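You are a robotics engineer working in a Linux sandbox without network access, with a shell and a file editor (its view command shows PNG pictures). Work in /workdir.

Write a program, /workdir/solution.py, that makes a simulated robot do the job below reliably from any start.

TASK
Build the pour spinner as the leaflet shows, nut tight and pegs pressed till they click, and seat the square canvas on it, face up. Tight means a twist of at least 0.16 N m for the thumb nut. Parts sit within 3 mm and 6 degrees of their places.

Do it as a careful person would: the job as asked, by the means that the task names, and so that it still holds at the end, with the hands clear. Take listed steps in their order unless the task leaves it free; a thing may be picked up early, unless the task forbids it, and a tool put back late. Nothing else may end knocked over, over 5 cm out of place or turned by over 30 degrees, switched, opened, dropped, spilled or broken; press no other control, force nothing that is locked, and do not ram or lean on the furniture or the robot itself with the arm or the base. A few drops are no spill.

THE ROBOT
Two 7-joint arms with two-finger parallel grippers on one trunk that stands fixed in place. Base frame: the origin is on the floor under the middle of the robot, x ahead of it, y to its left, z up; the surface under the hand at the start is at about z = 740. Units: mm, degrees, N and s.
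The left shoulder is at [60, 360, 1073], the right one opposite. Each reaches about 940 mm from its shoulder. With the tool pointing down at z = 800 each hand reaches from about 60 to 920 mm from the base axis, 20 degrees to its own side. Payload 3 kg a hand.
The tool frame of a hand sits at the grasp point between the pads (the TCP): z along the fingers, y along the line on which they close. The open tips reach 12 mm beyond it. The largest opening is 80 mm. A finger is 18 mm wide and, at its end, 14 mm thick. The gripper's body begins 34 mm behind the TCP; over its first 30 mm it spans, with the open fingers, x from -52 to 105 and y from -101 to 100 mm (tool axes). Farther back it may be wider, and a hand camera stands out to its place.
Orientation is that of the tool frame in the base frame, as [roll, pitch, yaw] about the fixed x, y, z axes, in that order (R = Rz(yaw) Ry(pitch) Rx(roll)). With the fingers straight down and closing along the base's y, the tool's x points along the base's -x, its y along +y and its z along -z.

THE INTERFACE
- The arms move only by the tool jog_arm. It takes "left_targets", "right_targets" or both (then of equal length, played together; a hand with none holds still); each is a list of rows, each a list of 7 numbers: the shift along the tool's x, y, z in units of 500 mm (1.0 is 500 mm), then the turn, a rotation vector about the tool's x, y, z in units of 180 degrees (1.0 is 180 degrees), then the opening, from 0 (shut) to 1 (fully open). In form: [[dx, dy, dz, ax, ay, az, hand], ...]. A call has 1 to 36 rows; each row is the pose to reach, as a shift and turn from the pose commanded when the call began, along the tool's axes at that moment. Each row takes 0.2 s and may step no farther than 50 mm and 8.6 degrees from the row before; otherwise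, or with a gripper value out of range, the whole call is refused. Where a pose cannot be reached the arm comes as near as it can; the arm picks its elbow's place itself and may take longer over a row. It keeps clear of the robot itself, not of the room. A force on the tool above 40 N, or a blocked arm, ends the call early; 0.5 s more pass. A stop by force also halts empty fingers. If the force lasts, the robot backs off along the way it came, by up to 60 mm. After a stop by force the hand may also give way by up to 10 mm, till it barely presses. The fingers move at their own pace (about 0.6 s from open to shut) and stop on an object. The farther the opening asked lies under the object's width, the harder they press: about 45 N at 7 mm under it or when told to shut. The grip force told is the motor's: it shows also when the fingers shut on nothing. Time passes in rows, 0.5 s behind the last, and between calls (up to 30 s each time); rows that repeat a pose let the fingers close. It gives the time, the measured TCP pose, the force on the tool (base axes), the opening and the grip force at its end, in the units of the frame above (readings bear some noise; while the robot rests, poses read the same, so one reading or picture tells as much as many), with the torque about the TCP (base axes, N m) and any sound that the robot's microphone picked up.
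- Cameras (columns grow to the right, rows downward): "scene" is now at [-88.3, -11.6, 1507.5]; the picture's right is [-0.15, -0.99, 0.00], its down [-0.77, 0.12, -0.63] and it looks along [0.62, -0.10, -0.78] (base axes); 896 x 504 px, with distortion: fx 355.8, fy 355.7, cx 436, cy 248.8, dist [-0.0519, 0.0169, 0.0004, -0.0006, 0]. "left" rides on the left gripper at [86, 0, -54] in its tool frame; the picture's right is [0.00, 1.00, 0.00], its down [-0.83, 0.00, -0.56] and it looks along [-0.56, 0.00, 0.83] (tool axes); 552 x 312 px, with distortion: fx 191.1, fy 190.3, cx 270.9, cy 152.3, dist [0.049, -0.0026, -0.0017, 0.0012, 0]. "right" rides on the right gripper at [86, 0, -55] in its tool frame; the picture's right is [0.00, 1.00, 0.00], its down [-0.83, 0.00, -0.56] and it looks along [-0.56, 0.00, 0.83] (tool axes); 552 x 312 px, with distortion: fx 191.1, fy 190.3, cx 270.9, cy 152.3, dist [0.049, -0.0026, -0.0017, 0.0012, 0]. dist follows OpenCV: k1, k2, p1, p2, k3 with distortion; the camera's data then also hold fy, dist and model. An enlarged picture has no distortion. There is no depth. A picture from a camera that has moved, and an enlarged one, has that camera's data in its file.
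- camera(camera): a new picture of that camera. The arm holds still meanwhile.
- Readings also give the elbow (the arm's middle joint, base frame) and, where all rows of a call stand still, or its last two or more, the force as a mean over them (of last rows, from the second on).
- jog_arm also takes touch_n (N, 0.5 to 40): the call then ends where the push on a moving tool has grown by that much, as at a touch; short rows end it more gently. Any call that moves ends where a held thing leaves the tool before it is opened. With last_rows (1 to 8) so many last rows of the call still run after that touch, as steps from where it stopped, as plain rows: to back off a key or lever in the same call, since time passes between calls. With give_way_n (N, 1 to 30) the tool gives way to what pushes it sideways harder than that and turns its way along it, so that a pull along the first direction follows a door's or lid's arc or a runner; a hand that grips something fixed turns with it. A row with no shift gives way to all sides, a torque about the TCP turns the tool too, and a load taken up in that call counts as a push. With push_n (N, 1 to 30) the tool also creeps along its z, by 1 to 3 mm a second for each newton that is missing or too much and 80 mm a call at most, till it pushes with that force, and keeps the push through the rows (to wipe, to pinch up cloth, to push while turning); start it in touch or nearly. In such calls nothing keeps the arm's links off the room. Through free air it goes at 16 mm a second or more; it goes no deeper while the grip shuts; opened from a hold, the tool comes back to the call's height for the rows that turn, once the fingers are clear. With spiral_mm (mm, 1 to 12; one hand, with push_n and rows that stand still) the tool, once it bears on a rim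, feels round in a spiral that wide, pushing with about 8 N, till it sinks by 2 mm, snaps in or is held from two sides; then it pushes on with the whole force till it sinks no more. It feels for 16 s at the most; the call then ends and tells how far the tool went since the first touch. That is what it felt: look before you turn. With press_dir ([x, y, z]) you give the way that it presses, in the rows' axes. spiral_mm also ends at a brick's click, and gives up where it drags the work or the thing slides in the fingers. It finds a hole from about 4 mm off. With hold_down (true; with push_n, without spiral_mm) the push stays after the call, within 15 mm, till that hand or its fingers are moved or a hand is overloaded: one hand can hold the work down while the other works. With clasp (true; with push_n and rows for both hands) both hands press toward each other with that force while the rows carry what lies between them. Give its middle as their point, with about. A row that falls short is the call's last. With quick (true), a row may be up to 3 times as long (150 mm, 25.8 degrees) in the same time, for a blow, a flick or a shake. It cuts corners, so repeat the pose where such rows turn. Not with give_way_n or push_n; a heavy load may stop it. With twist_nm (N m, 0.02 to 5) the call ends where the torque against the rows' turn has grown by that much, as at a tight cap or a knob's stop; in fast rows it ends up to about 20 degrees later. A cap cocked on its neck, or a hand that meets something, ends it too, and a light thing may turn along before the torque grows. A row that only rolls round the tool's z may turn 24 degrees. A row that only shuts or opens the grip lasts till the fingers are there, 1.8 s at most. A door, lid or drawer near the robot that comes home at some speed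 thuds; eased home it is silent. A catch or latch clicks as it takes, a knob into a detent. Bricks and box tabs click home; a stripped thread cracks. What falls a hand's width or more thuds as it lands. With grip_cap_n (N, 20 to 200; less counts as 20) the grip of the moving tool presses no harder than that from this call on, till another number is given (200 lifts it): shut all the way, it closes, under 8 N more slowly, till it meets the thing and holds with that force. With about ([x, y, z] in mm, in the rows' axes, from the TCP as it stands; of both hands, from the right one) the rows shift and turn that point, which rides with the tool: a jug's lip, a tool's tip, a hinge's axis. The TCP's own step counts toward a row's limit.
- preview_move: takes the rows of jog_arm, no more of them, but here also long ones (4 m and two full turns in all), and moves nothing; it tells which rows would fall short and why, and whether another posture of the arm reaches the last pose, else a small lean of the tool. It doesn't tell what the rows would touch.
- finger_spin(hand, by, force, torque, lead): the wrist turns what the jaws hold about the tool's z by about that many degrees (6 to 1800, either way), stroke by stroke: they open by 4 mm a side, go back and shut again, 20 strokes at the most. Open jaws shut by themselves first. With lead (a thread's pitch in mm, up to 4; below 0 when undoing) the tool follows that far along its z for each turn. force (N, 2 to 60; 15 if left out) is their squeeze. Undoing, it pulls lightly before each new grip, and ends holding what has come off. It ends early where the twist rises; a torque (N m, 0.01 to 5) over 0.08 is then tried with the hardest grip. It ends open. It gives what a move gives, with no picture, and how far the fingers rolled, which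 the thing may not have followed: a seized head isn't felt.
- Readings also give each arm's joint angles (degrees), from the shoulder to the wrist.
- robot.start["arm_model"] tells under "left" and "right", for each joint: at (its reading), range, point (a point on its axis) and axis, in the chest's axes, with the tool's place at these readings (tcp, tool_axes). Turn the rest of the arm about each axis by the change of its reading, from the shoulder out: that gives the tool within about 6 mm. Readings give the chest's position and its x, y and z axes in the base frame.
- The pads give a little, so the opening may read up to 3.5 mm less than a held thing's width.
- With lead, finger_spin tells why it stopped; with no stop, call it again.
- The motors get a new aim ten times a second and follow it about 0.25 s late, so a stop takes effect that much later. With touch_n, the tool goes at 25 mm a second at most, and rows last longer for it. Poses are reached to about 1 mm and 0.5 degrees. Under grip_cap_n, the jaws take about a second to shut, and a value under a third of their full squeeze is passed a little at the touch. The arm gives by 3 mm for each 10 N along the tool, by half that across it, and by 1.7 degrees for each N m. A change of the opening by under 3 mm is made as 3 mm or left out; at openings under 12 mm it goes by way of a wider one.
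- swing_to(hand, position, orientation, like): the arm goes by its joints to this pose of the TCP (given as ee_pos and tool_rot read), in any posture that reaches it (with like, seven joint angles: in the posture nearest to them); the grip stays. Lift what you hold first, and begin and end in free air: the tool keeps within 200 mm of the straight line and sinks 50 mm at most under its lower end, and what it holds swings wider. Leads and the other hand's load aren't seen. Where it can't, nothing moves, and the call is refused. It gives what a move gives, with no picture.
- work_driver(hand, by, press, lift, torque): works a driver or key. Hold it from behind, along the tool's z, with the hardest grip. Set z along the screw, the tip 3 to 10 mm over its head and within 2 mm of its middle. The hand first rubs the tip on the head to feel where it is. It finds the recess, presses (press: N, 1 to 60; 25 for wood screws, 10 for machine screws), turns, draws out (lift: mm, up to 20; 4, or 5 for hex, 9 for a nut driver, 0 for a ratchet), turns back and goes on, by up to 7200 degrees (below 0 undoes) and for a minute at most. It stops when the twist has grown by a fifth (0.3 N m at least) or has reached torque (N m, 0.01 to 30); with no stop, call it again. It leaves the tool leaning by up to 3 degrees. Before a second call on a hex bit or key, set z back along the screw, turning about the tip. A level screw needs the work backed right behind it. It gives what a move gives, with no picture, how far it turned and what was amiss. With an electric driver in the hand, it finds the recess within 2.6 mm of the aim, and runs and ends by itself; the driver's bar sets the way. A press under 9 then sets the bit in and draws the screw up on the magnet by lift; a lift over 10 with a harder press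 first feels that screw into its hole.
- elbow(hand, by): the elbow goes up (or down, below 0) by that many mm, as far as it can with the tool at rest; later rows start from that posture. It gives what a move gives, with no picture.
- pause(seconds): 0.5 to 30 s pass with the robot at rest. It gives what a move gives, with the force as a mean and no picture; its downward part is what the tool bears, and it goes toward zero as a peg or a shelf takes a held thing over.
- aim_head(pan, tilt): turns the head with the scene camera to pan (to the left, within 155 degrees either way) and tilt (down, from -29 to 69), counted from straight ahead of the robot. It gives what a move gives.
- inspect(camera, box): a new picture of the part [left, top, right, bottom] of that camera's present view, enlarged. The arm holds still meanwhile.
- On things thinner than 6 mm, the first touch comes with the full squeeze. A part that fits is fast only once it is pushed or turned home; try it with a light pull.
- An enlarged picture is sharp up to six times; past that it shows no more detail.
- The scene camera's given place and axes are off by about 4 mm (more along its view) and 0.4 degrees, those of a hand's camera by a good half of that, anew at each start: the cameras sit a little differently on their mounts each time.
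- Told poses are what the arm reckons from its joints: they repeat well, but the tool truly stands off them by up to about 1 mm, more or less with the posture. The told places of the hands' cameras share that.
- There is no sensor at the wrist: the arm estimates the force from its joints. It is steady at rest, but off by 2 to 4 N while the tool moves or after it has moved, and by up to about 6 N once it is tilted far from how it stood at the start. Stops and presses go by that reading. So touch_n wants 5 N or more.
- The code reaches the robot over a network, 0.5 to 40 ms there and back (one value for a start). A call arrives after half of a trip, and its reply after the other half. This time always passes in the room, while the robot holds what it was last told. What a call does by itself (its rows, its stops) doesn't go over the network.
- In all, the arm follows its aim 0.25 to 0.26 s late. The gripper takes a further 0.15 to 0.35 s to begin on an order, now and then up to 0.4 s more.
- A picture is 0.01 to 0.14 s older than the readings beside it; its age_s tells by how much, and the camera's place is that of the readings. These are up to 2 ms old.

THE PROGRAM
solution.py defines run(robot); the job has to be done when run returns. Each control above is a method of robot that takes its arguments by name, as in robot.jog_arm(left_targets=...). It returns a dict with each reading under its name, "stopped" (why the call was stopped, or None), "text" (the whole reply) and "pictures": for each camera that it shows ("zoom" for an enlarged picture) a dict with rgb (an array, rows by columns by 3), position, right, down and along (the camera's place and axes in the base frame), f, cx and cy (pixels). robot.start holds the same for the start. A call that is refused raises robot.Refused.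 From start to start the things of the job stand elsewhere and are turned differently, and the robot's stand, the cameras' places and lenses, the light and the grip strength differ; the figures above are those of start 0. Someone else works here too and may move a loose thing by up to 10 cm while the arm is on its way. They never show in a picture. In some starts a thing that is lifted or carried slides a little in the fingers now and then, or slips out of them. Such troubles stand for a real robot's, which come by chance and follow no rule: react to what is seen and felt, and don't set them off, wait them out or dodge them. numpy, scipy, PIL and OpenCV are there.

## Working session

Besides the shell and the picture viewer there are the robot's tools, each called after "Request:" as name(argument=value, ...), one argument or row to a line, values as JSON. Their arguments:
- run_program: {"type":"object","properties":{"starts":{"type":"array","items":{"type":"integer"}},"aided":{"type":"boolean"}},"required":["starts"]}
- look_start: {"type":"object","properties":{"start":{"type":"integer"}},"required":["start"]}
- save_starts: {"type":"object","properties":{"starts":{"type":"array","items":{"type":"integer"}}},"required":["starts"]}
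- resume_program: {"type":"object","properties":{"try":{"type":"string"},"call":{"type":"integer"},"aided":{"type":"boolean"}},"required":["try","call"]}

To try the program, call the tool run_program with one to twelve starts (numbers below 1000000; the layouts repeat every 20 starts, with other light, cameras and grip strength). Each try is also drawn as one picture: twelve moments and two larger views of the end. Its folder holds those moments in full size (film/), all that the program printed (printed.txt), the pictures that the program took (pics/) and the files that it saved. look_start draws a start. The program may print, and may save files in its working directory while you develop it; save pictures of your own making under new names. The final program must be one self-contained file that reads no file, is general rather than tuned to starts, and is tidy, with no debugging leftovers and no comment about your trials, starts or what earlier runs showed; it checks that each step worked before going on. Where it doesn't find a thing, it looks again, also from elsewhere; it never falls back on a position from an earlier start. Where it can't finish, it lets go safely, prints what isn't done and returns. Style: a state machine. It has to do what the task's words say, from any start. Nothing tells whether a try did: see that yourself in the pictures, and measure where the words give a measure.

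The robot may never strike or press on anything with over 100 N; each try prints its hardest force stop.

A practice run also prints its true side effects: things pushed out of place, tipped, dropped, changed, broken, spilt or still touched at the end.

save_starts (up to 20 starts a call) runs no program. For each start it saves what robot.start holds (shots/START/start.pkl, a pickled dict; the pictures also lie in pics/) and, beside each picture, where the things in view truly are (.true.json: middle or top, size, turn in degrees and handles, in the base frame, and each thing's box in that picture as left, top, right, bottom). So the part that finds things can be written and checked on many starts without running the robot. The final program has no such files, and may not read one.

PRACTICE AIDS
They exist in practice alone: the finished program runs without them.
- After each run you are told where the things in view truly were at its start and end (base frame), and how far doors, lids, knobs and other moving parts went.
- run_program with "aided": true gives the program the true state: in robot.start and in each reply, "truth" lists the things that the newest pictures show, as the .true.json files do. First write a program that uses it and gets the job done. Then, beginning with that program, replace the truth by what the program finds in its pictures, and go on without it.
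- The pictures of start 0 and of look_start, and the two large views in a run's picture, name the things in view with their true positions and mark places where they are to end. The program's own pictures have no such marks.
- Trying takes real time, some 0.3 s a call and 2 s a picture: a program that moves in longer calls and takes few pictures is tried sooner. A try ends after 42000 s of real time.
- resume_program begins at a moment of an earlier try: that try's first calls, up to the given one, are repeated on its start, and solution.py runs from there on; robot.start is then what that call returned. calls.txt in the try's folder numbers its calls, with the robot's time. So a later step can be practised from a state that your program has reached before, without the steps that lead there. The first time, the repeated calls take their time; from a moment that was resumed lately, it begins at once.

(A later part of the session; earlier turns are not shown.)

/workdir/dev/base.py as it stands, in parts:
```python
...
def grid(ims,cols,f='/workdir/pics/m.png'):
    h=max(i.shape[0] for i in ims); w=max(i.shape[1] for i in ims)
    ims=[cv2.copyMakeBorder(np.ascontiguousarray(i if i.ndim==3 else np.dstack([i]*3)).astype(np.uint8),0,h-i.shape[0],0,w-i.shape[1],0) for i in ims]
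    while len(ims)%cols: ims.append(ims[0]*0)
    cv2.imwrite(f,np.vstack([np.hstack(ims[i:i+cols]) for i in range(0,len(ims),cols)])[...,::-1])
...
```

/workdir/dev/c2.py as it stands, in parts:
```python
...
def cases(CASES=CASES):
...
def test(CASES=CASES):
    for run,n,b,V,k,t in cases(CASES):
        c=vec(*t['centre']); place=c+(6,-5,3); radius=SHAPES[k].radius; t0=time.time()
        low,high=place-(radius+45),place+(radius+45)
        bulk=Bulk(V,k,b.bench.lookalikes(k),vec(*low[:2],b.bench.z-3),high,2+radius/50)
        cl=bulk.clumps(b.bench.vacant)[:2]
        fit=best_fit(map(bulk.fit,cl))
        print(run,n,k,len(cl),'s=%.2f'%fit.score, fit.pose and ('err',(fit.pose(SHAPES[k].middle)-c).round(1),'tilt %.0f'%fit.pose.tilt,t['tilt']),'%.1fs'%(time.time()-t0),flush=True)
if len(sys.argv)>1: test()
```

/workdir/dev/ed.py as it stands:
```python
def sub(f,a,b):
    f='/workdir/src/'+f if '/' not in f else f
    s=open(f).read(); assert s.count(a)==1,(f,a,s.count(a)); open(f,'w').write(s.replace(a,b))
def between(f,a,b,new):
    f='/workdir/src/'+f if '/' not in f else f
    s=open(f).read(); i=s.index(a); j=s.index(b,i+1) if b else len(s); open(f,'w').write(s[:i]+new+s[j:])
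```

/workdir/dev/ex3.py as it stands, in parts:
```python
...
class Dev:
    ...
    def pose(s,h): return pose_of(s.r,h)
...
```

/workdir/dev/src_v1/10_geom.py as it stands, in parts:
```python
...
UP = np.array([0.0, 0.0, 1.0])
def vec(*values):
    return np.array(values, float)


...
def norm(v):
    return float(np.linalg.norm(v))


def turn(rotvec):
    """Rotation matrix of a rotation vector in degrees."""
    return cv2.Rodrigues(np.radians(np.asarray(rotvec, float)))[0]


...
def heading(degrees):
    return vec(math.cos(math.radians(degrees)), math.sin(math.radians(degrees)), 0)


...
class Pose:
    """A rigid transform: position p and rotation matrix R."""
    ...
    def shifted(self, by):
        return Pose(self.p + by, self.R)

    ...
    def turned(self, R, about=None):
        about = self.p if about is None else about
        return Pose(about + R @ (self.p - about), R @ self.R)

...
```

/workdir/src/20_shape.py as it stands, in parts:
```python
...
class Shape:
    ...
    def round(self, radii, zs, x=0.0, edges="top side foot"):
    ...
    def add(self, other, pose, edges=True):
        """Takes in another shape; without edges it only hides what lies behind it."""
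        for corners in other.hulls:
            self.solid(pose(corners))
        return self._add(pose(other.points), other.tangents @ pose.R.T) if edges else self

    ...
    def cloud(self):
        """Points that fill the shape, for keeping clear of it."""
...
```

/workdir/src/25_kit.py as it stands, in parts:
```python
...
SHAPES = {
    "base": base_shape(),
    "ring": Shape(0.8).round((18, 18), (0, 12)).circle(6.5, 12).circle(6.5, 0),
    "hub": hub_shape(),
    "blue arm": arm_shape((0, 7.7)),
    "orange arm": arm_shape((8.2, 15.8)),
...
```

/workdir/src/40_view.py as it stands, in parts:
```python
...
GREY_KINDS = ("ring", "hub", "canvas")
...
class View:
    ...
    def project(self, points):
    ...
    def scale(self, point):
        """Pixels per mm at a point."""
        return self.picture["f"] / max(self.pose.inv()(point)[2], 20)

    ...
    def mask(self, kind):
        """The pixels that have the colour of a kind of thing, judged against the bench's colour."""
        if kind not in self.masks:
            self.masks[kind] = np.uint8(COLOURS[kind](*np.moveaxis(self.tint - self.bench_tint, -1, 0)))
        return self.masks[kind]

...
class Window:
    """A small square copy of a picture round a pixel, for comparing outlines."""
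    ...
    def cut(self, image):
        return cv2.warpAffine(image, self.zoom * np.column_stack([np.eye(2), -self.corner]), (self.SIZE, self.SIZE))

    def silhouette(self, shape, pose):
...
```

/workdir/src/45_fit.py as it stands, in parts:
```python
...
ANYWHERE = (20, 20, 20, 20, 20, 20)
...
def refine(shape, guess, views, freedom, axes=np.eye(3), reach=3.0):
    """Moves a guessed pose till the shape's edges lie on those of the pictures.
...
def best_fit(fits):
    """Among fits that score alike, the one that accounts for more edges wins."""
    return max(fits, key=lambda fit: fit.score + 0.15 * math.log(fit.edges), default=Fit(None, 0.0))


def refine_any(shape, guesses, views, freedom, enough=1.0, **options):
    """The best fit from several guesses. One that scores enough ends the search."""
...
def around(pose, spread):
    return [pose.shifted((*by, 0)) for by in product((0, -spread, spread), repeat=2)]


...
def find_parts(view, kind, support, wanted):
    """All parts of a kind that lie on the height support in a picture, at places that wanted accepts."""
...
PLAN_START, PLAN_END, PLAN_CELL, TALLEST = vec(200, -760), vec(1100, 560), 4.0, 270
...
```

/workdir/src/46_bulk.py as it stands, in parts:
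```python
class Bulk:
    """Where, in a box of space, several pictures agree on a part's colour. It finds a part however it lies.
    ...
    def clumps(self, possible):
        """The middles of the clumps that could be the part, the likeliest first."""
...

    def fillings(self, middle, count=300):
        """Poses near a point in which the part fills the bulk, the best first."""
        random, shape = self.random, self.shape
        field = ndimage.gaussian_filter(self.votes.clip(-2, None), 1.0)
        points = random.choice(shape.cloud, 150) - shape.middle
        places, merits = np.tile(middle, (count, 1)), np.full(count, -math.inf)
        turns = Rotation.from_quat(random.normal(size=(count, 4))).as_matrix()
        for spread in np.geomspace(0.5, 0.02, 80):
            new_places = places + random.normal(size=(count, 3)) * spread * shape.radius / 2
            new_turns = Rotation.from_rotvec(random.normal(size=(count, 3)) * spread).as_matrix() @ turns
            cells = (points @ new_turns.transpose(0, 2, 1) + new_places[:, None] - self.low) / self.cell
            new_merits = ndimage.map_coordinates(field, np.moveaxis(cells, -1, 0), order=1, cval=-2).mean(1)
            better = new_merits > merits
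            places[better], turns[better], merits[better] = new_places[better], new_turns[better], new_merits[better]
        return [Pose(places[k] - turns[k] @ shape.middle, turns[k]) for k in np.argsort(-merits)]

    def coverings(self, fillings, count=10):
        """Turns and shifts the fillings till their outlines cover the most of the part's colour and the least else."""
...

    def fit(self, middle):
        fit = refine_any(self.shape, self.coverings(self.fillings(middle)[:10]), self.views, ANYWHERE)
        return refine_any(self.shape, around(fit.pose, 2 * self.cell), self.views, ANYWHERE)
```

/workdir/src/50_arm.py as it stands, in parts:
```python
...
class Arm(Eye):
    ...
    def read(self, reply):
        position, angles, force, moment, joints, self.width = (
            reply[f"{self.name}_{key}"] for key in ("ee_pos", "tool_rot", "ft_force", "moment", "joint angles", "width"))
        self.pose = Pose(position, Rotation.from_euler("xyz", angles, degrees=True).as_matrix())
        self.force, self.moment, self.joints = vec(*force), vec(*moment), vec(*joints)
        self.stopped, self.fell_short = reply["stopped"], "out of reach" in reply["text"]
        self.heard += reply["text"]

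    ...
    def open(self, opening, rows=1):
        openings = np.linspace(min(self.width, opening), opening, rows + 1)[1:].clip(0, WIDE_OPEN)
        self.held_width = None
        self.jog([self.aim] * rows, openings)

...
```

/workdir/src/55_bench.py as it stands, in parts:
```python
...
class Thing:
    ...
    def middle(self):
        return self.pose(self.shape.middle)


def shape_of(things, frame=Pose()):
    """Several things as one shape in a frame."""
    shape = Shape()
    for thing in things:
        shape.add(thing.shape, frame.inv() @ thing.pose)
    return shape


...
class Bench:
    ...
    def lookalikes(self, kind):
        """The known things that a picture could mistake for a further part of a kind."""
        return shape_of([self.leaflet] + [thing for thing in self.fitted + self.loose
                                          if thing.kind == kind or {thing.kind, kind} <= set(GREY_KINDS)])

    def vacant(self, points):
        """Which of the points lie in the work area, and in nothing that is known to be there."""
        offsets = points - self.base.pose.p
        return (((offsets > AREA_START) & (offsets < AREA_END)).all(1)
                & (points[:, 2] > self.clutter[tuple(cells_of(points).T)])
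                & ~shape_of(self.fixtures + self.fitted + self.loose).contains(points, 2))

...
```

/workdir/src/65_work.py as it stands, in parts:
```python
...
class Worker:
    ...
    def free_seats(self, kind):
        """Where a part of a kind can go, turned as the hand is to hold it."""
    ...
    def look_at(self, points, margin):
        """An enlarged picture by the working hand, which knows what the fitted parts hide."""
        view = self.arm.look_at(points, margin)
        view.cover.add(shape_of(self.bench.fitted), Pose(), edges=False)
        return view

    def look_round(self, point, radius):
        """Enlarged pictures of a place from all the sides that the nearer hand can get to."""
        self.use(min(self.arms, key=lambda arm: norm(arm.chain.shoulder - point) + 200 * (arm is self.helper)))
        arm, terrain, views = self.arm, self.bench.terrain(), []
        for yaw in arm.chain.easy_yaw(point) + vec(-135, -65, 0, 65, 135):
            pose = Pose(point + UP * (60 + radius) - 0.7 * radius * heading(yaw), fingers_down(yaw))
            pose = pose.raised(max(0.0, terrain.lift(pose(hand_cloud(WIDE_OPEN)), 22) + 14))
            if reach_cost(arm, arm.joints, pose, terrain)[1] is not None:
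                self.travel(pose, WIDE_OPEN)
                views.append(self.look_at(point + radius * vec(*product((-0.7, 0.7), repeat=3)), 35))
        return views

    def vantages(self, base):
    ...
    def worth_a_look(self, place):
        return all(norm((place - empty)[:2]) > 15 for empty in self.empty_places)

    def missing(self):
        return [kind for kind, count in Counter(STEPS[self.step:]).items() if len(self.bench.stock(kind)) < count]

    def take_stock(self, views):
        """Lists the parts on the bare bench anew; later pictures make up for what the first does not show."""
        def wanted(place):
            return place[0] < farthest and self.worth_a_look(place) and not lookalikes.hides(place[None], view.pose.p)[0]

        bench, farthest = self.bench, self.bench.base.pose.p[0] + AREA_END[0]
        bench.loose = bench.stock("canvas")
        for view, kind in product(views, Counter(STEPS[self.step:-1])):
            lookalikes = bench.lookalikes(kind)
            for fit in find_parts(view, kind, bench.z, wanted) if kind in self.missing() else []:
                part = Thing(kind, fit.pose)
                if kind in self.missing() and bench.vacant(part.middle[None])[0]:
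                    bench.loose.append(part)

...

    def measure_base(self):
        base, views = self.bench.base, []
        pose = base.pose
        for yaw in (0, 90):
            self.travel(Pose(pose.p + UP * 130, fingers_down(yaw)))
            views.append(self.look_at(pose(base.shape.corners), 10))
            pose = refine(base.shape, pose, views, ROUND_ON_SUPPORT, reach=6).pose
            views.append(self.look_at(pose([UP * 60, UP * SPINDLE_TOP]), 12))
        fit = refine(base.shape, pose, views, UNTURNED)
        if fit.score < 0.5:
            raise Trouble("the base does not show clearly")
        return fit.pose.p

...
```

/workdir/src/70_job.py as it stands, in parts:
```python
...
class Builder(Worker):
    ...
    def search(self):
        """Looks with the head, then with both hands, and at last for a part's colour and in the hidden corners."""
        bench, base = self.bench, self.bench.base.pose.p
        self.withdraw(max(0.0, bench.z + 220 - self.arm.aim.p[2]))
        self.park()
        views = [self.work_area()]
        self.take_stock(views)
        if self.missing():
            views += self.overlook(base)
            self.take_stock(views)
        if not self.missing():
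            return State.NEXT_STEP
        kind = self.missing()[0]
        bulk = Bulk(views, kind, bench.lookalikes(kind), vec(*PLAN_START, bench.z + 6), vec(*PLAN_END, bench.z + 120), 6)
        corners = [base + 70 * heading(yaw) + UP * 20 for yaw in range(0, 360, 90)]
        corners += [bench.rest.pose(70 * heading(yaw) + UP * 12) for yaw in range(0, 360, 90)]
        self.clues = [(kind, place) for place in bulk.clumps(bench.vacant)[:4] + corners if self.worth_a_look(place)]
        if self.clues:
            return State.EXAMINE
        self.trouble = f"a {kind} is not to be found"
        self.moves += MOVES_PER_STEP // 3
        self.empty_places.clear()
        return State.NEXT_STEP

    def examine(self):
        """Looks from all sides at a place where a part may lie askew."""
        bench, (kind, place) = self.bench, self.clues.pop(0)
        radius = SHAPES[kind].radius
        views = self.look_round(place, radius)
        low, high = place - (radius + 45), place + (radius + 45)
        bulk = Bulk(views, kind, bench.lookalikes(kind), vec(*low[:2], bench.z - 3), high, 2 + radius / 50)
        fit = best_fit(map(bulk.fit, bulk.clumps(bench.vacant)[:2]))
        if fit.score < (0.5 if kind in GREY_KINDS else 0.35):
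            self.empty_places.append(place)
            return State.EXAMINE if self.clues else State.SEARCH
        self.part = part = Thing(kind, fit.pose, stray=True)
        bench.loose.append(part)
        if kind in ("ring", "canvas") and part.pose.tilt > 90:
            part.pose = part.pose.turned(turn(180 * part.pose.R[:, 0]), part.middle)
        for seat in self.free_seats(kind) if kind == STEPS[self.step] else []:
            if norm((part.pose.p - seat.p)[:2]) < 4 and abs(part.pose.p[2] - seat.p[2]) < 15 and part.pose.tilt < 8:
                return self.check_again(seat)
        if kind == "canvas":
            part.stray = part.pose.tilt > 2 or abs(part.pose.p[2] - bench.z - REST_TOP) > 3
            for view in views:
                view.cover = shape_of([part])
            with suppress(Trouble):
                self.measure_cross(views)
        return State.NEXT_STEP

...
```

```bash
cd /workdir && cat > dev/c3.py <<'E'
exec(open('/workdir/dev/c2.py').read())
ims=[]
for run,n,b,V,k,t in cases([('022_start62',144),('022_start62',415),('020_start20',428)]):
    c=vec(*t['centre']); place=c+(6,-5,3); radius=SHAPES[k].radius; sh=SHAPES[k]
    low,high=place-(radius+45),place+(radius+45)
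    bulk=Bulk(V,k,b.bench.lookalikes(k),vec(*low[:2],b.bench.z-3),high,2+radius/50)
    cl=bulk.clumps(b.bench.vacant)[0]; print(run,n,t)
    for P in bulk.coverings(bulk.fillings(cl)[:10]):
        f=refine(sh,P,V,ANYWHERE); print((P(sh.middle)-c).round(1),P.R[:,2].round(2),'->%.2f'%f.score,f.pose.R[:,2].round(2))
    for v in V:
        for f in find_parts(v,k,b.bench.z,lambda p:norm(p-c)<25):
            g=refine(sh,f.pose,V,ANYWHERE); print('  rest %.2f'%f.score,f.pose.R[:,2].round(2),'%.2f'%g.score,(g.pose(sh.middle)-c).round(1))
    for v in V:
        im=v.rgb.copy(); m=v.mask(k)>0; im[m&~ndimage.binary_erosion(m)]=(0,255,0); u=v.project(c).astype(int); ims.append(cv2.getRectSubPix(im,(200,200),tuple(map(float,u))))
grid(ims,5)
E
python3 dev/c3.py
```

```text
022_start62 144 {'name': 'canvas peg', 'centre': [495.0, -166.0, 752.0], 'size': [24.0, 24.0, 29.0], 'yaw': 105.0, 'tilt': 90, 'foot_top_z': [735.0, 768.0]}
[3.1 1.5 3.2] [-0.14  0.1   0.98] ->0.33 [-0.17  0.07  0.98]
[1.8 1.5 2.5] [-0.3   0.1   0.95] ->0.28 [-0.28  0.08  0.96]
[2.7 1.4 2.7] [-0.2   0.06  0.98] ->0.34 [-0.17  0.06  0.98]
[2.8 1.1 3. ] [-0.21  0.04  0.98] ->0.33 [-0.17  0.06  0.98]
[2.9 1.5 2.9] [-0.15  0.11  0.98] ->0.34 [-0.19  0.12  0.97]
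[2.3 0.8 2.3] [-0.27  0.02  0.96] ->0.33 [-0.17  0.06  0.98]
[2.4 0.9 2.7] [-0.25 -0.01  0.97] ->0.33 [-0.16 -0.04  0.99]
[2.5 1.4 3. ] [-0.23  0.07  0.97] ->0.34 [-0.17  0.06  0.98]
[2.  1.1 2.5] [-0.28  0.04  0.96] ->0.34 [-0.18  0.07  0.98]
[2.5 1.2 2.8] [-0.22  0.05  0.97] ->0.34 [-0.17  0.06  0.98]
  rest 0.92 [-0.97 -0.25 -0.  ] 0.70 [-0.3 -0.3 -0.5]
  rest 0.94 [-0.97 -0.25  0.  ] 0.70 [-0.3 -0.3 -0.5]
  rest 0.64 [ 0.36  0.57 -0.74] 0.25 [1.7 2.6 1.4]
  rest 0.96 [-0.97 -0.25 -0.  ] 0.70 [-0.3 -0.3 -0.5]
022_start62 415 {'name': 'canvas peg', 'centre': [401.0, 26.0, 752.0], 'size': [24.0, 24.0, 29.0], 'yaw': -34.0, 'tilt': 90, 'foot_top_z': [740.0, 764.0]}
[ 3.1 -2.1  3.7] [0.05 0.05 1.  ] ->0.30 [-0.    0.07  1.  ]
[ 2.5 -2.5  3.6] [0.01 0.04 1.  ] ->0.32 [0.01 0.1  0.99]
[ 2.9 -1.6  3.2] [0.01 0.18 0.98] ->0.31 [-0.07  0.15  0.99]
[ 3.5 -2.3  3.9] [0.11 0.06 0.99] ->0.30 [0.14 0.07 0.99]
[ 2.7 -2.3  3.8] [0.06 0.05 1.  ] ->0.30 [0.03 0.08 1.  ]
[ 2.8 -1.9  3.3] [0.   0.15 0.99] ->0.31 [-0.06  0.15  0.99]
[ 3.1 -2.2  3.8] [0.07 0.04 1.  ] ->0.30 [0.02 0.06 1.  ]
[ 2.8 -2.   3.1] [0.03 0.07 1.  ] ->0.31 [0.01 0.11 0.99]
[ 2.9 -1.8  2.8] [0.04 0.13 0.99] ->0.31 [-0.02  0.13  0.99]
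[ 2.6 -2.4  3.7] [-0.    0.04  1.  ] ->0.30 [0.   0.1  0.99]
  rest 0.92 [-0.83  0.56  0.  ] 0.82 [-0.  -0.3 -0.4]
  rest 0.93 [-0.83  0.56 -0.  ] 0.82 [-0.  -0.3 -0.4]
  rest 0.92 [-0.83  0.56 -0.  ] 0.82 [-0.  -0.3 -0.4]
  rest 0.97 [-0.83  0.56  0.  ] 0.82 [-0.  -0.3 -0.4]
  rest 0.90 [-0.83  0.56  0.  ] 0.82 [-0.  -0.3 -0.4]
020_start20 428 {'name': 'canvas peg', 'centre': [537.0, -39.0, 752.0], 'size': [24.0, 24.0, 29.0], 'yaw': -9.0, 'tilt': 90, 'foot_top_z': [738.0, 766.0]}
[ 2.4  7.  -2.7] [ 0.39  0.73 -0.56] ->0.32 [ 0.4   0.77 -0.5 ]
[ 1.3  6.9 -3. ] [ 0.15  0.79 -0.59] ->0.33 [ 0.13  0.78 -0.62]
[ 2.2  7.1 -2.7] [ 0.39  0.71 -0.59] ->0.35 [ 0.43  0.65 -0.63]
[ 2.   7.5 -3. ] [ 0.32  0.78 -0.53] ->0.33 [ 0.34  0.81 -0.47]
[ 2.2  7.3 -2.8] [ 0.34  0.75 -0.57] ->0.32 [ 0.39  0.77 -0.51]
[ 2.2  7.1 -3.4] [ 0.36  0.74 -0.57] ->0.32 [ 0.4   0.77 -0.51]
[ 2.5  6.9 -3.5] [ 0.39  0.72 -0.58] ->0.34 [ 0.44  0.64 -0.62]
[ 2.2  7.6 -3.1] [ 0.32  0.81 -0.5 ] ->0.33 [ 0.33  0.81 -0.47]
[ 1.5  7.6 -2.3] [ 0.19  0.84 -0.51] ->0.33 [ 0.2   0.86 -0.47]
[ 1.4  7.2 -2.3] [ 0.21  0.8  -0.56] ->0.33 [ 0.2   0.86 -0.46]
  rest 0.93 [-0.15 -0.99 -0.  ] 0.90 [ 0.1  0.4 -0.4]
  rest 0.95 [-0.14 -0.99 -0.  ] 0.90 [ 0.1  0.4 -0.4]
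  rest 0.95 [-0.14 -0.99 -0.  ] 0.89 [ 0.1  0.4 -0.4]
```

View /workdir/pics/m.png

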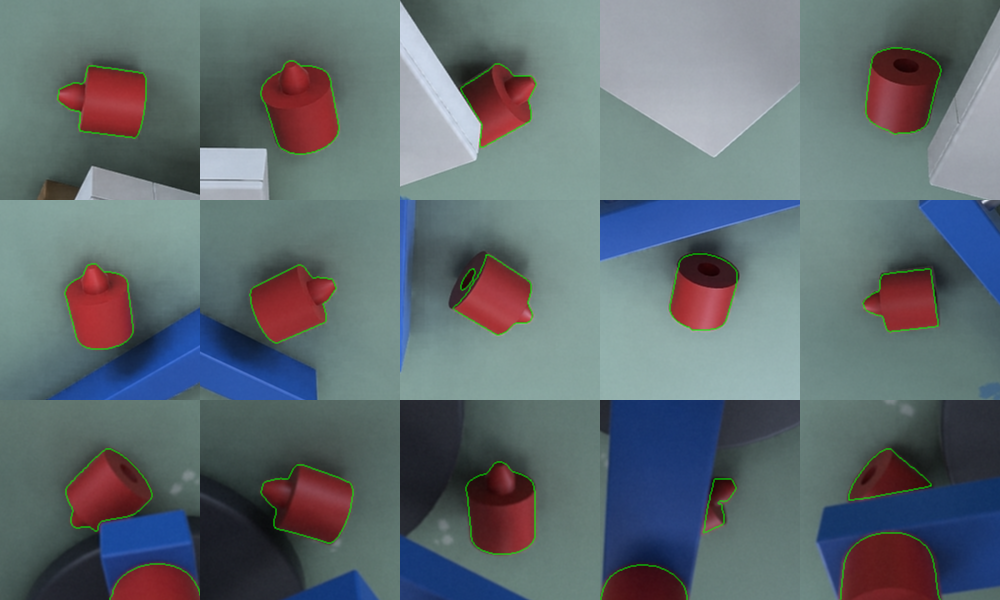

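```bash
cd /workdir && python3 - <<'E'
exec(open('dev/ed.py').read())
between('46_bulk.py','    def fillings','','''    def filling(self, middle, count=200):
        """The pose near a point in which the part fills the bulk best."""
        random, shape = self.random, self.shape
        field = ndimage.gaussian_filter(self.votes.clip(-2, None), 1.0)
        points = random.choice(shape.cloud, 150) - shape.middle
        places, merits = np.tile(middle, (count, 1)), np.full(count, -math.inf)
        turns = Rotation.from_quat(random.normal(size=(count, 4))).as_matrix()
        for spread in np.geomspace(0.5, 0.02, 80):
            new_places = places + random.normal(size=(count, 3)) * spread * shape.radius / 2
            new_turns = Rotation.from_rotvec(random.normal(size=(count, 3)) * spread).as_matrix() @ turns
            cells = (points @ new_turns.transpose(0, 2, 1) + new_places[:, None] - self.low) / self.cell
            new_merits = ndimage.map_coordinates(field, np.moveaxis(cells, -1, 0), order=1, cval=-2).mean(1)
            better = new_merits > merits
            places[better], turns[better], merits[better] = new_places[better], new_turns[better], new_merits[better]
        best = merits.argmax()
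        return Pose(places[best] - turns[best] @ shape.middle, turns[best])

    def coverings(self, start):
        """From each quarter turn of a pose: the pose whose outlines cover most of the colour and least else."""
        def merit(pose):
            return sum(np.sum(window.silhouette(shape, pose) * weight) for window, weight in zip(windows, weights))

        random, shape, centre = self.random, self.shape, self.shape.cloud.mean(0)
        windows = [Window(view, view.project(start(centre)), 1.7 * shape.radius * view.scale(start(centre)))
                   for view in self.views]
        weights = [window.cut(3.0 * window.view.mask(self.kind) - window.view.mask("bench") - 1) for window in windows]
        for quarter_turn in Rotation.create_group("O").as_matrix():
            pose = start.turned(start.R @ quarter_turn @ start.R.T, start(centre))
            best = merit(pose)
            for spread in np.geomspace(1, 0.1, 150):
                shift, spin = spread * random.normal(size=(2, 3)) * (random.random((2, 3)) < 0.4)
                moved = pose.turned(turn(pose.R @ (20 * spin)), pose(centre)).shifted(3 * shift)
                if (gained := merit(moved)) > best:
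                    pose, best = moved, gained
            yield pose

    def fit(self, middle, guesses):
        """The part's pose at a clump, from its outlines or from those of the guesses that lie there."""
        shape = self.shape
        guesses = [pose for pose in guesses if norm(pose(shape.middle) - middle) < shape.radius + 10]
        fit = refine_any(shape, [*guesses, *self.coverings(self.filling(middle))], self.views, ANYWHERE)
        return refine_any(shape, around(fit.pose, 2 * self.cell), self.views, ANYWHERE)
''')
sub('65_work.py','''    def measure_base(self):''','''    def identify(self, kind, place, views):
        """The best fit of a further part of a kind, however it lies, in pictures from all round a place."""
        bench, radius = self.bench, SHAPES[kind].radius
        low, high = place - (radius + 45), place + (radius + 45)
        bulk = Bulk(views, kind, bench.lookalikes(kind), vec(*low[:2], bench.z - 3), high, 2 + radius / 50)
        resting = [fit.pose for view in views if kind != "canvas"
                   for fit in find_parts(view, kind, bench.z, lambda spot: norm(spot - place) < radius + 45)]
        return best_fit(bulk.fit(middle, resting + self.free_seats(kind)) for middle in bulk.clumps(bench.vacant)[:2])

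    def measure_base(self):''')
sub('70_job.py','''        radius = SHAPES[kind].radius
        views = self.look_round(place, radius)
        low, high = place - (radius + 45), place + (radius + 45)
        bulk = Bulk(views, kind, bench.lookalikes(kind), vec(*low[:2], bench.z - 3), high, 2 + radius / 50)
        fit = best_fit(map(bulk.fit, bulk.clumps(bench.vacant)[:2]))
''','''        views = self.look_round(place, SHAPES[kind].radius)
        fit = self.identify(kind, place, views)
''')
sub('dev/c2.py','''        low,high=place-(radius+45),place+(radius+45)
        bulk=Bulk(V,k,b.bench.lookalikes(k),vec(*low[:2],b.bench.z-3),high,2+radius/50)
        cl=bulk.clumps(b.bench.vacant)[:2]
        fit=best_fit(map(bulk.fit,cl))
''','''        fit=b.identify(k,place,V); cl=[]
''')
sub('dev/c2.py',"if len(sys.argv)>1: test()","""if 'bare' in sys.argv:
    _f0=Bulk.fit; Bulk.fit=lambda s,m,g:_f0(s,m,[])
if len(sys.argv)>1: test()""")
E
python3 dev/c2.py bare > /tmp/bare.txt & python3 dev/c2.py go; wait; echo; cat /tmp/bare.txt
```

```text
020_start20 428 peg 0 s=0.90 ('err', array([ 0.1,  0.4, -0.4]), 'tilt 90', 90) 11.4s
022_start62 110 peg 0 s=0.65 ('err', array([ 0.3,  0.1, -0.1]), 'tilt 90', 90) 5.6s
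022_start62 144 peg 0 s=0.70 ('err', array([-0.3, -0.3, -0.5]), 'tilt 90', 90) 6.1s
022_start62 179 peg 0 s=0.84 ('err', array([58.5, 45. , -0.8]), 'tilt 90', 90) 11.1s
022_start62 179 peg 0 s=0.84 ('err', array([ 0.5,  0. , -0.8]), 'tilt 90', 90) 10.1s
022_start62 279 peg 0 s=0.81 ('err', array([ 0.6,  0.3, -0.6]), 'tilt 90', 90) 11.0s
022_start62 279 peg 0 s=0.81 ('err', array([-57.4, -44.7,  -0.6]), 'tilt 90', 90) 10.7s
022_start62 415 peg 0 s=0.82 ('err', array([-0. , -0.3, -0.4]), 'tilt 90', 90) 6.0s
022_start63 54 ring 0 s=0.84 ('err', array([-0.2,  0.4,  0.3]), 'tilt 0', 0) 4.0s
022_start63 261 ring 0 s=0.88 ('err', array([-0.4,  0.5,  0.3]), 'tilt 180', 0) 4.3s
022_start66 618 peg 0 s=0.92 ('err', array([0.2, 0.7, 0.8]), 'tilt 90', 90) 10.7s
022_start68 55 ring 0 s=0.89 ('err', array([-0.3, -0. ,  0.5]), 'tilt 180', 0) 4.1s
022_start68 480 ring 0 s=0.90 ('err', array([-0.4, -0.1,  0.7]), 'tilt 0', 0) 4.3s
022_start69 55 ring 0 s=0.88 ('err', array([-1.2,  0.4, -0.5]), 'tilt 1', 0) 4.3s

020_start20 428 peg 0 s=0.90 ('err', array([ 0.1,  0.4, -0.4]), 'tilt 90', 90) 10.4s
022_start62 110 peg 0 s=0.65 ('err', array([ 0.3,  0.1, -0.1]), 'tilt 90', 90) 5.6s
022_start62 144 peg 0 s=0.70 ('err', array([-0.3, -0.3, -0.5]), 'tilt 90', 90) 5.8s
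022_start62 179 peg 0 s=0.84 ('err', array([58.5, 45. , -0.8]), 'tilt 90', 90) 10.6s
022_start62 179 peg 0 s=0.84 ('err', array([ 0.5,  0. , -0.8]), 'tilt 90', 90) 9.6s
022_start62 279 peg 0 s=0.81 ('err', array([ 0.6,  0.3, -0.6]), 'tilt 90', 90) 10.0s
022_start62 279 peg 0 s=0.81 ('err', array([-57.4, -44.7,  -0.6]), 'tilt 90', 90) 10.4s
022_start62 415 peg 0 s=0.82 ('err', array([-0. , -0.3, -0.4]), 'tilt 90', 90) 5.2s
022_start63 54 ring 0 s=0.84 ('err', array([-0.2,  0.4,  0.3]), 'tilt 0', 0) 3.9s
022_start63 261 ring 0 s=0.88 ('err', array([-0.4,  0.5,  0.3]), 'tilt 180', 0) 4.1s
022_start66 618 peg 0 s=0.92 ('err', array([0.2, 0.7, 0.8]), 'tilt 90', 90) 10.2s
022_start68 55 ring 0 s=0.89 ('err', array([-0.3, -0. ,  0.5]), 'tilt 180', 0) 4.1s
022_start68 480 ring 0 s=0.90 ('err', array([-0.4, -0.1,  0.7]), 'tilt 0', 0) 3.8s
022_start69 55 ring 0 s=0.88 ('err', array([-1.2,  0.4, -0.5]), 'tilt 1', 0) 4.3s
```

```bash
cd /workdir && python3 - <<'E'
exec(open('dev/ed.py').read())
between('46_bulk.py','    def fit(self, middle, guesses)','','''    def fit(self, middle):
        fit = refine_any(self.shape, self.coverings(self.filling(middle)), self.views, ANYWHERE)
        return refine_any(self.shape, around(fit.pose, 2 * self.cell), self.views, ANYWHERE)
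''')
between('65_work.py','        resting = [fit.pose','    def measure_base','''        return best_fit(map(bulk.fit, bulk.clumps(bench.vacant)[:2]))

''')
sub('65_work.py','''                views.append(self.look_at(point + radius * vec(*product((-0.7, 0.7), repeat=3)), 35))
''','''                views.append(self.look_at(point + radius * vec(*product((-0.7, 0.7), repeat=3)), 35))
                views[-1].cover.add(shape_of(self.bench.loose), Pose(), edges=False)
''')
sub('65_work.py','''                if kind in self.missing() and bench.vacant(part.middle[None])[0]:''','''                if kind in self.missing() and bench.vacant((part.corners + part.middle) / 2).mean() > 0.9:''')
sub('70_job.py','if fit.score < (0.5 if kind in GREY_KINDS else 0.35):','if fit.score < (0.5 if kind in GREY_KINDS else 0.42):')
between('70_job.py','        bulk = Bulk(views, kind, bench.lookalikes(kind), vec(*PLAN_START','        if self.clues:','''        bulk = Bulk(views, kind, bench.lookalikes(kind), base + AREA_START + 6 * UP, base + AREA_END, 6)
        nooks = [self.free_seats(kind)[0].p] + [base + 70 * heading(yaw) + UP * 20 for yaw in range(0, 360, 90)]
        nooks += [bench.rest.pose(70 * heading(yaw) + UP * 12) for yaw in range(0, 360, 90)]
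        self.clues = [(kind, place) for place in bulk.clumps(bench.vacant)[:4] + nooks if self.worth_a_look(place)]
''')
sub('dev/c2.py',"""if 'bare' in sys.argv:
    _f0=Bulk.fit; Bulk.fit=lambda s,m,g:_f0(s,m,[])
""","")
E
cat dev/pp.py; python3 dev/pp.py 021 | cut -c1-200 | head -70
```

```text
# pp.py RUN... : peg press table
import sys,glob,re,pickle,numpy as np
for run in sys.argv[1:]:
  for d in sorted(glob.glob(f'/workdir/runs/{run}*')):
    L=open(d+'/dev.txt').read().split('\n'); T={int(l.split()[0]):l for l in open(d+'/trace.txt')}
    out=[]
    for i,l in enumerate(L):
        m=re.match(r'\[(\d+)\] == press_home',l)
        if not m: continue
        n=int(m[1]); e=next((int(re.match(r'\[(\d+)',x)[1]) for x in L[i+1:] if '==' in x),n)
        lo=re.search(r"lower_to ([\d.]+) off",L[i-1]); h0=float(lo[1]) if lo else 68
        pin=(["s=0"]+[x for x in L[:i] if "measure_pin" in x])[-1]; ps=re.search(r's=([\d.]+)',pin)[1]
        def g(k):
            a=re.findall(r'\[([-\d., ]+)\]',T[k]); return [np.array(eval(x)) for x in a[:3]]
        z0=g(n)[0][2]; sn=[k for k in range(n,e+1) if 'snap' in T[k]]
        p=g(n)[0]
        if sn: k=sn[0]; out.append(f'{h0:.0f}>S{g(k-1)[2][2]:.0f}/{g(k)[2][2]:.0f}N@{h0+g(k)[0][2]-z0:.1f}')
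        else:
            k=max(range(n,e+1),key=lambda k:g(k)[2][2]); out.append(f'{h0:.0f}>x#{n}:{g(k)[2][2]:.0f}N@{h0+g(k)[0][2]-z0:.1f}(pin{ps})')
    print(d.split('/')[-1],' '.join(out))
021_start22 69>S12/15N@60.4 69>S15/14N@61.0 69>S16/15N@60.9 70>S13/11N@61.6
021_start28 70>S18/17N@60.7 69>S22/20N@60.5 68>S13/13N@60.8 69>S11/14N@60.7
021_start42 72>x#189:10N@69.8(pin0.90) 69>S14/16N@60.4 69>S9/6N@61.5 72>x#294:10N@70.5(pin0.94) 69>S10/11N@61.7 70>S14/12N@61.3
021_start43 69>S14/14N@61.3 78>S14/13N@61.0 72>x#337:10N@70.9(pin0.96) 72>x#355:11N@70.4(pin0.83) 70>S14/13N@61.0 69>S15/14N@60.5
021_start44 69>S10/8N@61.6 69>S15/19N@60.3 72>x#284:13N@69.9(pin0.82) 70>S16/20N@60.4 69>S11/10N@61.0
021_start45 71>S18/17N@60.9 69>S20/20N@59.7 71>S14/18N@61.2 69>S14/13N@60.9
021_start46 70>S13/12N@61.3 69>S17/16N@60.0 70>S9/13N@60.9 70>S12/13N@60.1
021_start47 
021_start48 70>S12/16N@60.5 70>S11/14N@60.5 72>x#304:13N@70.0(pin0.90) 70>S14/14N@60.5 69>S14/15N@60.1
021_start49 70>S15/14N@60.6 69>S16/16N@60.0 71>S15/14N@61.7 72>x#324:11N@69.8(pin0.79) 69>S12/11N@60.5
021_start60 70>S14/13N@61.4 69>S18/17N@59.7 69>S14/18N@61.0 69>S14/19N@59.9
021_start61 72>x#219:10N@71.1(pin0.90) 69>S10/9N@61.8 72>x#276:10N@70.5(pin0.88) 69>S15/16N@60.4 69>S13/16N@61.4 72>x#388:12N@70.1(pin0.85) 70>S16/15N@60.5
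```

```bash
cd /workdir && python3 dev/pp.py 022_start66 022_start67; awk -F'[][]' '$2>=425 && $2<=800' runs/022_start66/dev.txt | grep -E "==|measure_grip|measure_pin|home_in|lower_to|TROUBLE|INJ" | cut -c1-150 | head -120
```

```text
022_start66 69>S15/15N@60.1 69>S19/18N@60.5 72>x#463:14N@70.4(pin0.94) 73>x#482:13N@70.4(pin0.96) 73>x#499:10N@70.9(pin0.96) 72>x#516:9N@70.4(pin0.97) 73>x#570:14N@70.1(pin0.95) 72>x#588:13N@70.2(pin0.97) 70>S12/10N@60.9 69>S18/18N@60.6
022_start67 70>S17/16N@60.8 69>S17/18N@60.1 69>S12/14N@61.6 68>S10/8N@60.7
[427] == set_down peg 
[432] == next_step peg 
[432] == approach peg [359.66 102.24 753.76] rv[ 67.2  70.3 -67. ]
[435] == grasp peg [362.52 101.53 752.59] rv[ 66.9  70.8 -66.9]
[439] == set_down peg 
[444] == next_step peg 
[444] == approach peg [415.54  48.5  740.9 ] rv[  0.    0.  -80.3]
[447] == grasp peg [415.14  44.26 740.83] rv[ -0.    0.  -80.3]
[451] == offer peg 
[457]    refine measure_grip peg s=0.92 at [ 545.1 -103.4  841.1] d=[-0.27  0.2   0.  ] r=[-0. -0. -0.]
[457]    measure_grip True [-0.13  0.1  13.97] rv[-178.5  -23.5    0. ]
[457]    refine_any measure_pin orange arm s=0.94 [609.64 -40.29 792.9 ] rv[-0.   0.  44.8]
[457] == insert peg 
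[462]    home_in miss [ 0.72 -0.22  0.47]
[463]    lower_to 72.5 off [ 0.65 -0.15]
[463] == press_home peg 
[467] == lift_off peg 
[470] == offer peg 
[476]    refine measure_grip peg s=0.93 at [544.1 -99.6 840.8] d=[-0.05  0.11  0.  ] r=[-0. -0.  0.]
[476]    measure_grip True [-0.16  0.21 13.97] rv[-178.5  -23.5    0. ]
[476]    refine_any measure_pin orange arm s=0.96 [609.59 -39.12 792.9 ] rv[ 0.  -0.  42.6]
[476] == insert peg 
[481]    home_in miss [ 0.44  0.05 -0.04]
[482]    lower_to 72.7 off [0.65 0.11]
[482] == press_home peg 
[486] == lift_off peg 
[489] == offer peg 
[495]    refine measure_grip peg s=0.94 at [543.5 -97.8 840.7] d=[-0.01  0.03  0.  ] r=[-0. -0.  0.]
[495]    measure_grip True [-0.17  0.24 13.97] rv[-178.5  -23.5    0. ]
[495]    refine_any measure_pin orange arm s=0.96 [609.47 -39.27 792.9 ] rv[-0.   0.  41.2]
[495] == insert peg 
[498]    home_in miss [ 0.1  -0.04 -0.13]
[499]    lower_to 73.0 off [-0.47 -0.03]
[499] == press_home peg 
[502] == lift_off peg 
[505] == offer peg 
[511]    refine measure_grip peg s=0.92 at [539.8 -94.7 840.8] d=[-0.01  0.01  0.  ] r=[-0. -0. -0.]
[511]    measure_grip True [-0.17  0.25 13.97] rv[-178.5  -23.5    0. ]
[511]    refine_any measure_pin orange arm s=0.97 [609.55 -39.6  792.9 ] rv[-0.   0.  38.1]
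[511] == insert peg 
[515]    home_in miss [ 0.19 -0.04  0.66]
[516]    lower_to 72.2 off [ 0.83 -0.24]
[516] == press_home peg 
[519] == lift_off peg 
[522] TROUBLE the peg does not find its pin
[522] == recover peg 
[523] == set_down peg 
[528] == review peg 
[533] == search peg 
[551] == next_step peg 
[551] == approach peg [414.23  45.43 740.89] rv[ 0. -0. -0.]
[554] == grasp peg [415.61  45.91 740.78] rv[ 0.  0. -0.]
[558] == offer peg 
[564]    refine measure_grip peg s=0.97 at [542.7 -96.9 841.4] d=[0.45 0.1  0.  ] r=[-0.  0.  0.]
[564]    measure_grip True [-0.69  0.02 14.32] rv[  23.5 -178.5    0. ]
[564]    refine_any measure_pin orange arm s=0.95 [609.9  -39.72 792.9 ] rv[-0.   0.  40.3]
[564] == insert peg 
[569]    home_in miss [ 0.26 -0.09  0.62]
[570]    lower_to 72.7 off [ 0.69 -0.12]
[570] == press_home peg 
[574] == lift_off peg 
[577] == offer peg 
[583]    refine measure_grip peg s=0.95 at [540.5 -94.5 840.7] d=[0.09 0.04 0.  ] r=[-0.  0.  0.]
[583]    measure_grip True [-0.79 -0.   14.32] rv[  23.5 -178.5    0. ]
[583]    refine_any measure_pin orange arm s=0.97 [609.17 -39.18 792.9 ] rv[-0.   0.  38.4]
[583] == insert peg 
[587]    home_in miss [0.06 0.18 0.31]
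[588]    lower_to 72.4 off [-0.4   0.07]
[588] == press_home peg 
[592] == lift_off peg 
[595] == offer peg 
[601]    refine measure_grip peg s=0.96 at [537.  -90.  841.1] d=[-0.   -0.01  0.  ] r=[-0.  0. -0.]
[601]    measure_grip True [-0.78 -0.01 14.31] rv[  23.5 -178.5   -0. ]
[601]    refine_any measure_pin orange arm s=0.97 [609.51 -39.27 792.9 ] rv[ 0.   0.  34.5]
[601] == insert peg 
[604]    home_in miss [-0.01 -0.14  0.12]
[605]    lower_to 69.6 off [1.12 0.23]
[605] == press_home peg 
[614] == let_go peg 
[617] == check peg 
[618] == next_step peg 
[618] == approach peg [708.87  21.12 752.9 ] rv[ 121.4   11.9 -121.4]
[618] == examine peg 
[633] == search peg 
[653] == examine peg 
[671] == next_step peg 
[671] == approach peg [630.76 364.9  772.25] rv[ -3.7  71.8 120.4]
[671] == make_room peg 
[671] == search peg 
[688] == examine peg 
[703] == next_step peg 
[703] == approach peg [694.72  15.82 743.89] rv[ -29.2   -7.  -144.5]
[703] == make_room peg 
[710] == approach peg [694.72  15.82 743.89] rv[ -29.2   -7.  -144.5]
[717] == grasp peg [694.72  15.82 743.89] rv[ -29.2   -7.  -144.5]
[721] == set_down peg 
[726] == next_step peg 
[726] == approach peg [416.    47.57 740.9 ] rv[  -0.    -0.  -179.8]
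[732] == approach peg [433.12  40.08 752.79] rv[-116.9   19.7  116.9]
[736] == grasp peg [433.13  40.33 752.76] rv[-117.    19.6  117. ]
[740] == set_down peg 
[745] == next_step peg 
[745] == approach peg [362.32  87.5  740.9 ] rv[  0.    0.  160.1]
[748] == grasp peg [359.14  88.17 740.85] rv[  0.   -0.  160.1]
[752] TROUBLE the part slipped out of the fingers
[752] == recover peg 
[756] == review peg 
[762] == search peg 
[766] == next_step peg 
[766] == approach peg [368.76  86.55 740.89] rv[ 0. -0.  0.]
[769] == grasp peg [369.92  86.9  740.81] rv[ 0.  0. -0.]
[773] == offer peg 
[780]    refine measure_grip peg s=0.96 at [694.1 -59.1 841. ] d=[ 0.22  0.07 -0.  ] r=[-0.  0. -0.]
[780]    measure_grip True [ 0.06 -0.05 15.09] rv[-23.5 178.5  -0. ]
[780]    refine_any measure_pin blue arm s=0.94 [607.89 -38.76 792.9 ] rv[ -0.  -0. -13.]
[780] == insert peg 
[784]    home_in miss [-0.14  0.06 -0.21]
[785]    lower_to 69.2 off [1.07 0.59]
[785] == press_home peg 
[795] == let_go peg 
```

```bash
cd /workdir && cat > dev/pb.py <<'E'
import sys,glob,re,numpy as np
rows=[]
SP=(0,0,-.4,.4,0,-.8,.8)
for run in sys.argv[1:]:
  for d in sorted(glob.glob(f'/workdir/runs/{run}*')):
    L=open(d+'/dev.txt').read().split('\n'); miss=0
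    for i,l in enumerate(L):
        if '== press_home' in l and 'lower_to' in L[i-1] and 'insert' in L[i-3]:
            f=lambda s:np.array(re.findall(r'\[([^\]]*)\]',s)[-1].split(),float)
            h=float(re.search(r'lower_to ([\d.]+)',L[i-1])[1]); nxt=next(x for x in L[i+1:] if '==' in x)
            ok='lift_off' not in nxt
            g=[x for x in L[:i] if 'refine measure_grip' in x][-1]; p=np.array(re.search(r'at \[([^\]]*)',g)[1].split(),float)
            c=np.array(re.search(r's=[\d.]+ \[([^\]]*)',[x for x in L[:i] if 'measure_pin' in x][-1])[1].split(),float)
            q=int(np.degrees(np.arctan2(*(p-c)[1::-1]))%360//90)
            rows.append((q,ok,d[-11:],miss,(f(L[i-2])[:2]+(SP[miss%7],0)).round(2),f(L[i-1]),h)); miss=0 if ok else miss+1
for q in range(4):
    R=[r for r in rows if r[0]==q]; print('stud',q,len(R),'miss',sum(not r[1] for r in R),'ok mean',np.mean([r[4] for r in R if r[1]],0).round(2),np.mean([r[5] for r in R if r[1]],0).round(2),np.std([r[5] for r in R if r[1]],0).round(2))
    for r in R:
        if not r[1] or r[3]>1: print('   ',*r[1:])
E
python3 dev/pb.py 021 022_start66 022_start67
```

```text
Traceback (most recent call last):
  File "/workdir/dev/pb.py", line 13, in <module>
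    c=np.array(re.search(r's=[\d.]+ \[([^\]]*)',[x for x in L[:i] if 'measure_pin' in x][-1])[1].split(),float)
               ~~~~~~~~~~~~~~~~~~~~~~~~~~~~~~~~~~~~~~~~~~~~~~~~~~~~~~~~~~~~~~~~~~~~~~~~~~~~~~^^^
TypeError: 'NoneType' object is not subscriptable
```

```bash
cd /workdir && sed -i "s/r's=\[\\\\d.\]+ \\\\\[(/r's=[\\\\d.]+ (?:at )?\\\\[(/" dev/pb.py && grep -n "(?:at" dev/pb.py | cut -c1-100; python3 dev/pb.py 021 022_start66 022_start67
```

```text
13:            c=np.array(re.search(r's=[\d.]+ (?:at )?\[([^\]]*)',[x for x in L[:i] if 'measure_pin
stud 0 15 miss 2 ok mean [-0.04 -0.03] [-0.84 -0.07] [0.26 0.35]
    False 021_start42 0 [-0.5   0.27] [-0.83  0.29] 71.9
    False 021_start61 0 [0.35 0.88] [-0.85 -0.03] 72.5
stud 1 14 miss 1 ok mean [-0.02 -0.05] [-1.08 -0.48] [0.43 0.37]
    False 021_start61 0 [-0.04 -0.16] [-0.16 -1.01] 72.1
stud 2 24 miss 11 ok mean [-0.06  0.06] [ 0.49 -0.1 ] [0.32 0.24]
    False 021_start42 0 [-0.28 -0.57] [-0.21 -1.06] 72.5
    False 021_start43 0 [0.05 0.23] [0.41 0.27] 72.5
    False 021_start43 1 [-0.26  0.22] [ 0.41 -0.23] 72.0
    True 021_start43 2 [-0.29 -0.04] [ 0.35 -0.24] 70.0
    False 021_start44 0 [ 0.44 -0.58] [-0.01 -1.43] 72.3
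    False 021_start48 0 [ 0.1  -0.06] [ 0.03 -0.84] 72.5
    False 022_start66 0 [ 0.72 -0.22] [ 0.65 -0.15] 72.5
    False 022_start66 1 [0.44 0.05] [0.65 0.11] 72.7
    False 022_start66 2 [-0.3  -0.04] [-0.47 -0.03] 73.0
    False 022_start66 3 [ 0.59 -0.04] [ 0.83 -0.24] 72.2
    False 022_start66 4 [ 0.26 -0.09] [ 0.69 -0.12] 72.7
    False 022_start66 5 [-0.74  0.18] [-0.4   0.07] 72.4
    True 022_start66 6 [ 0.79 -0.14] [1.12 0.23] 69.6
stud 3 15 miss 2 ok mean [-0.09  0.05] [ 0.84 -0.13] [0.3 0.4]
    False 021_start49 0 [ 0.31 -0.3 ] [ 0.73 -0.58] 72.0
    False 021_start61 0 [-0.11 -0.22] [ 0.2  -0.55] 72.0
```

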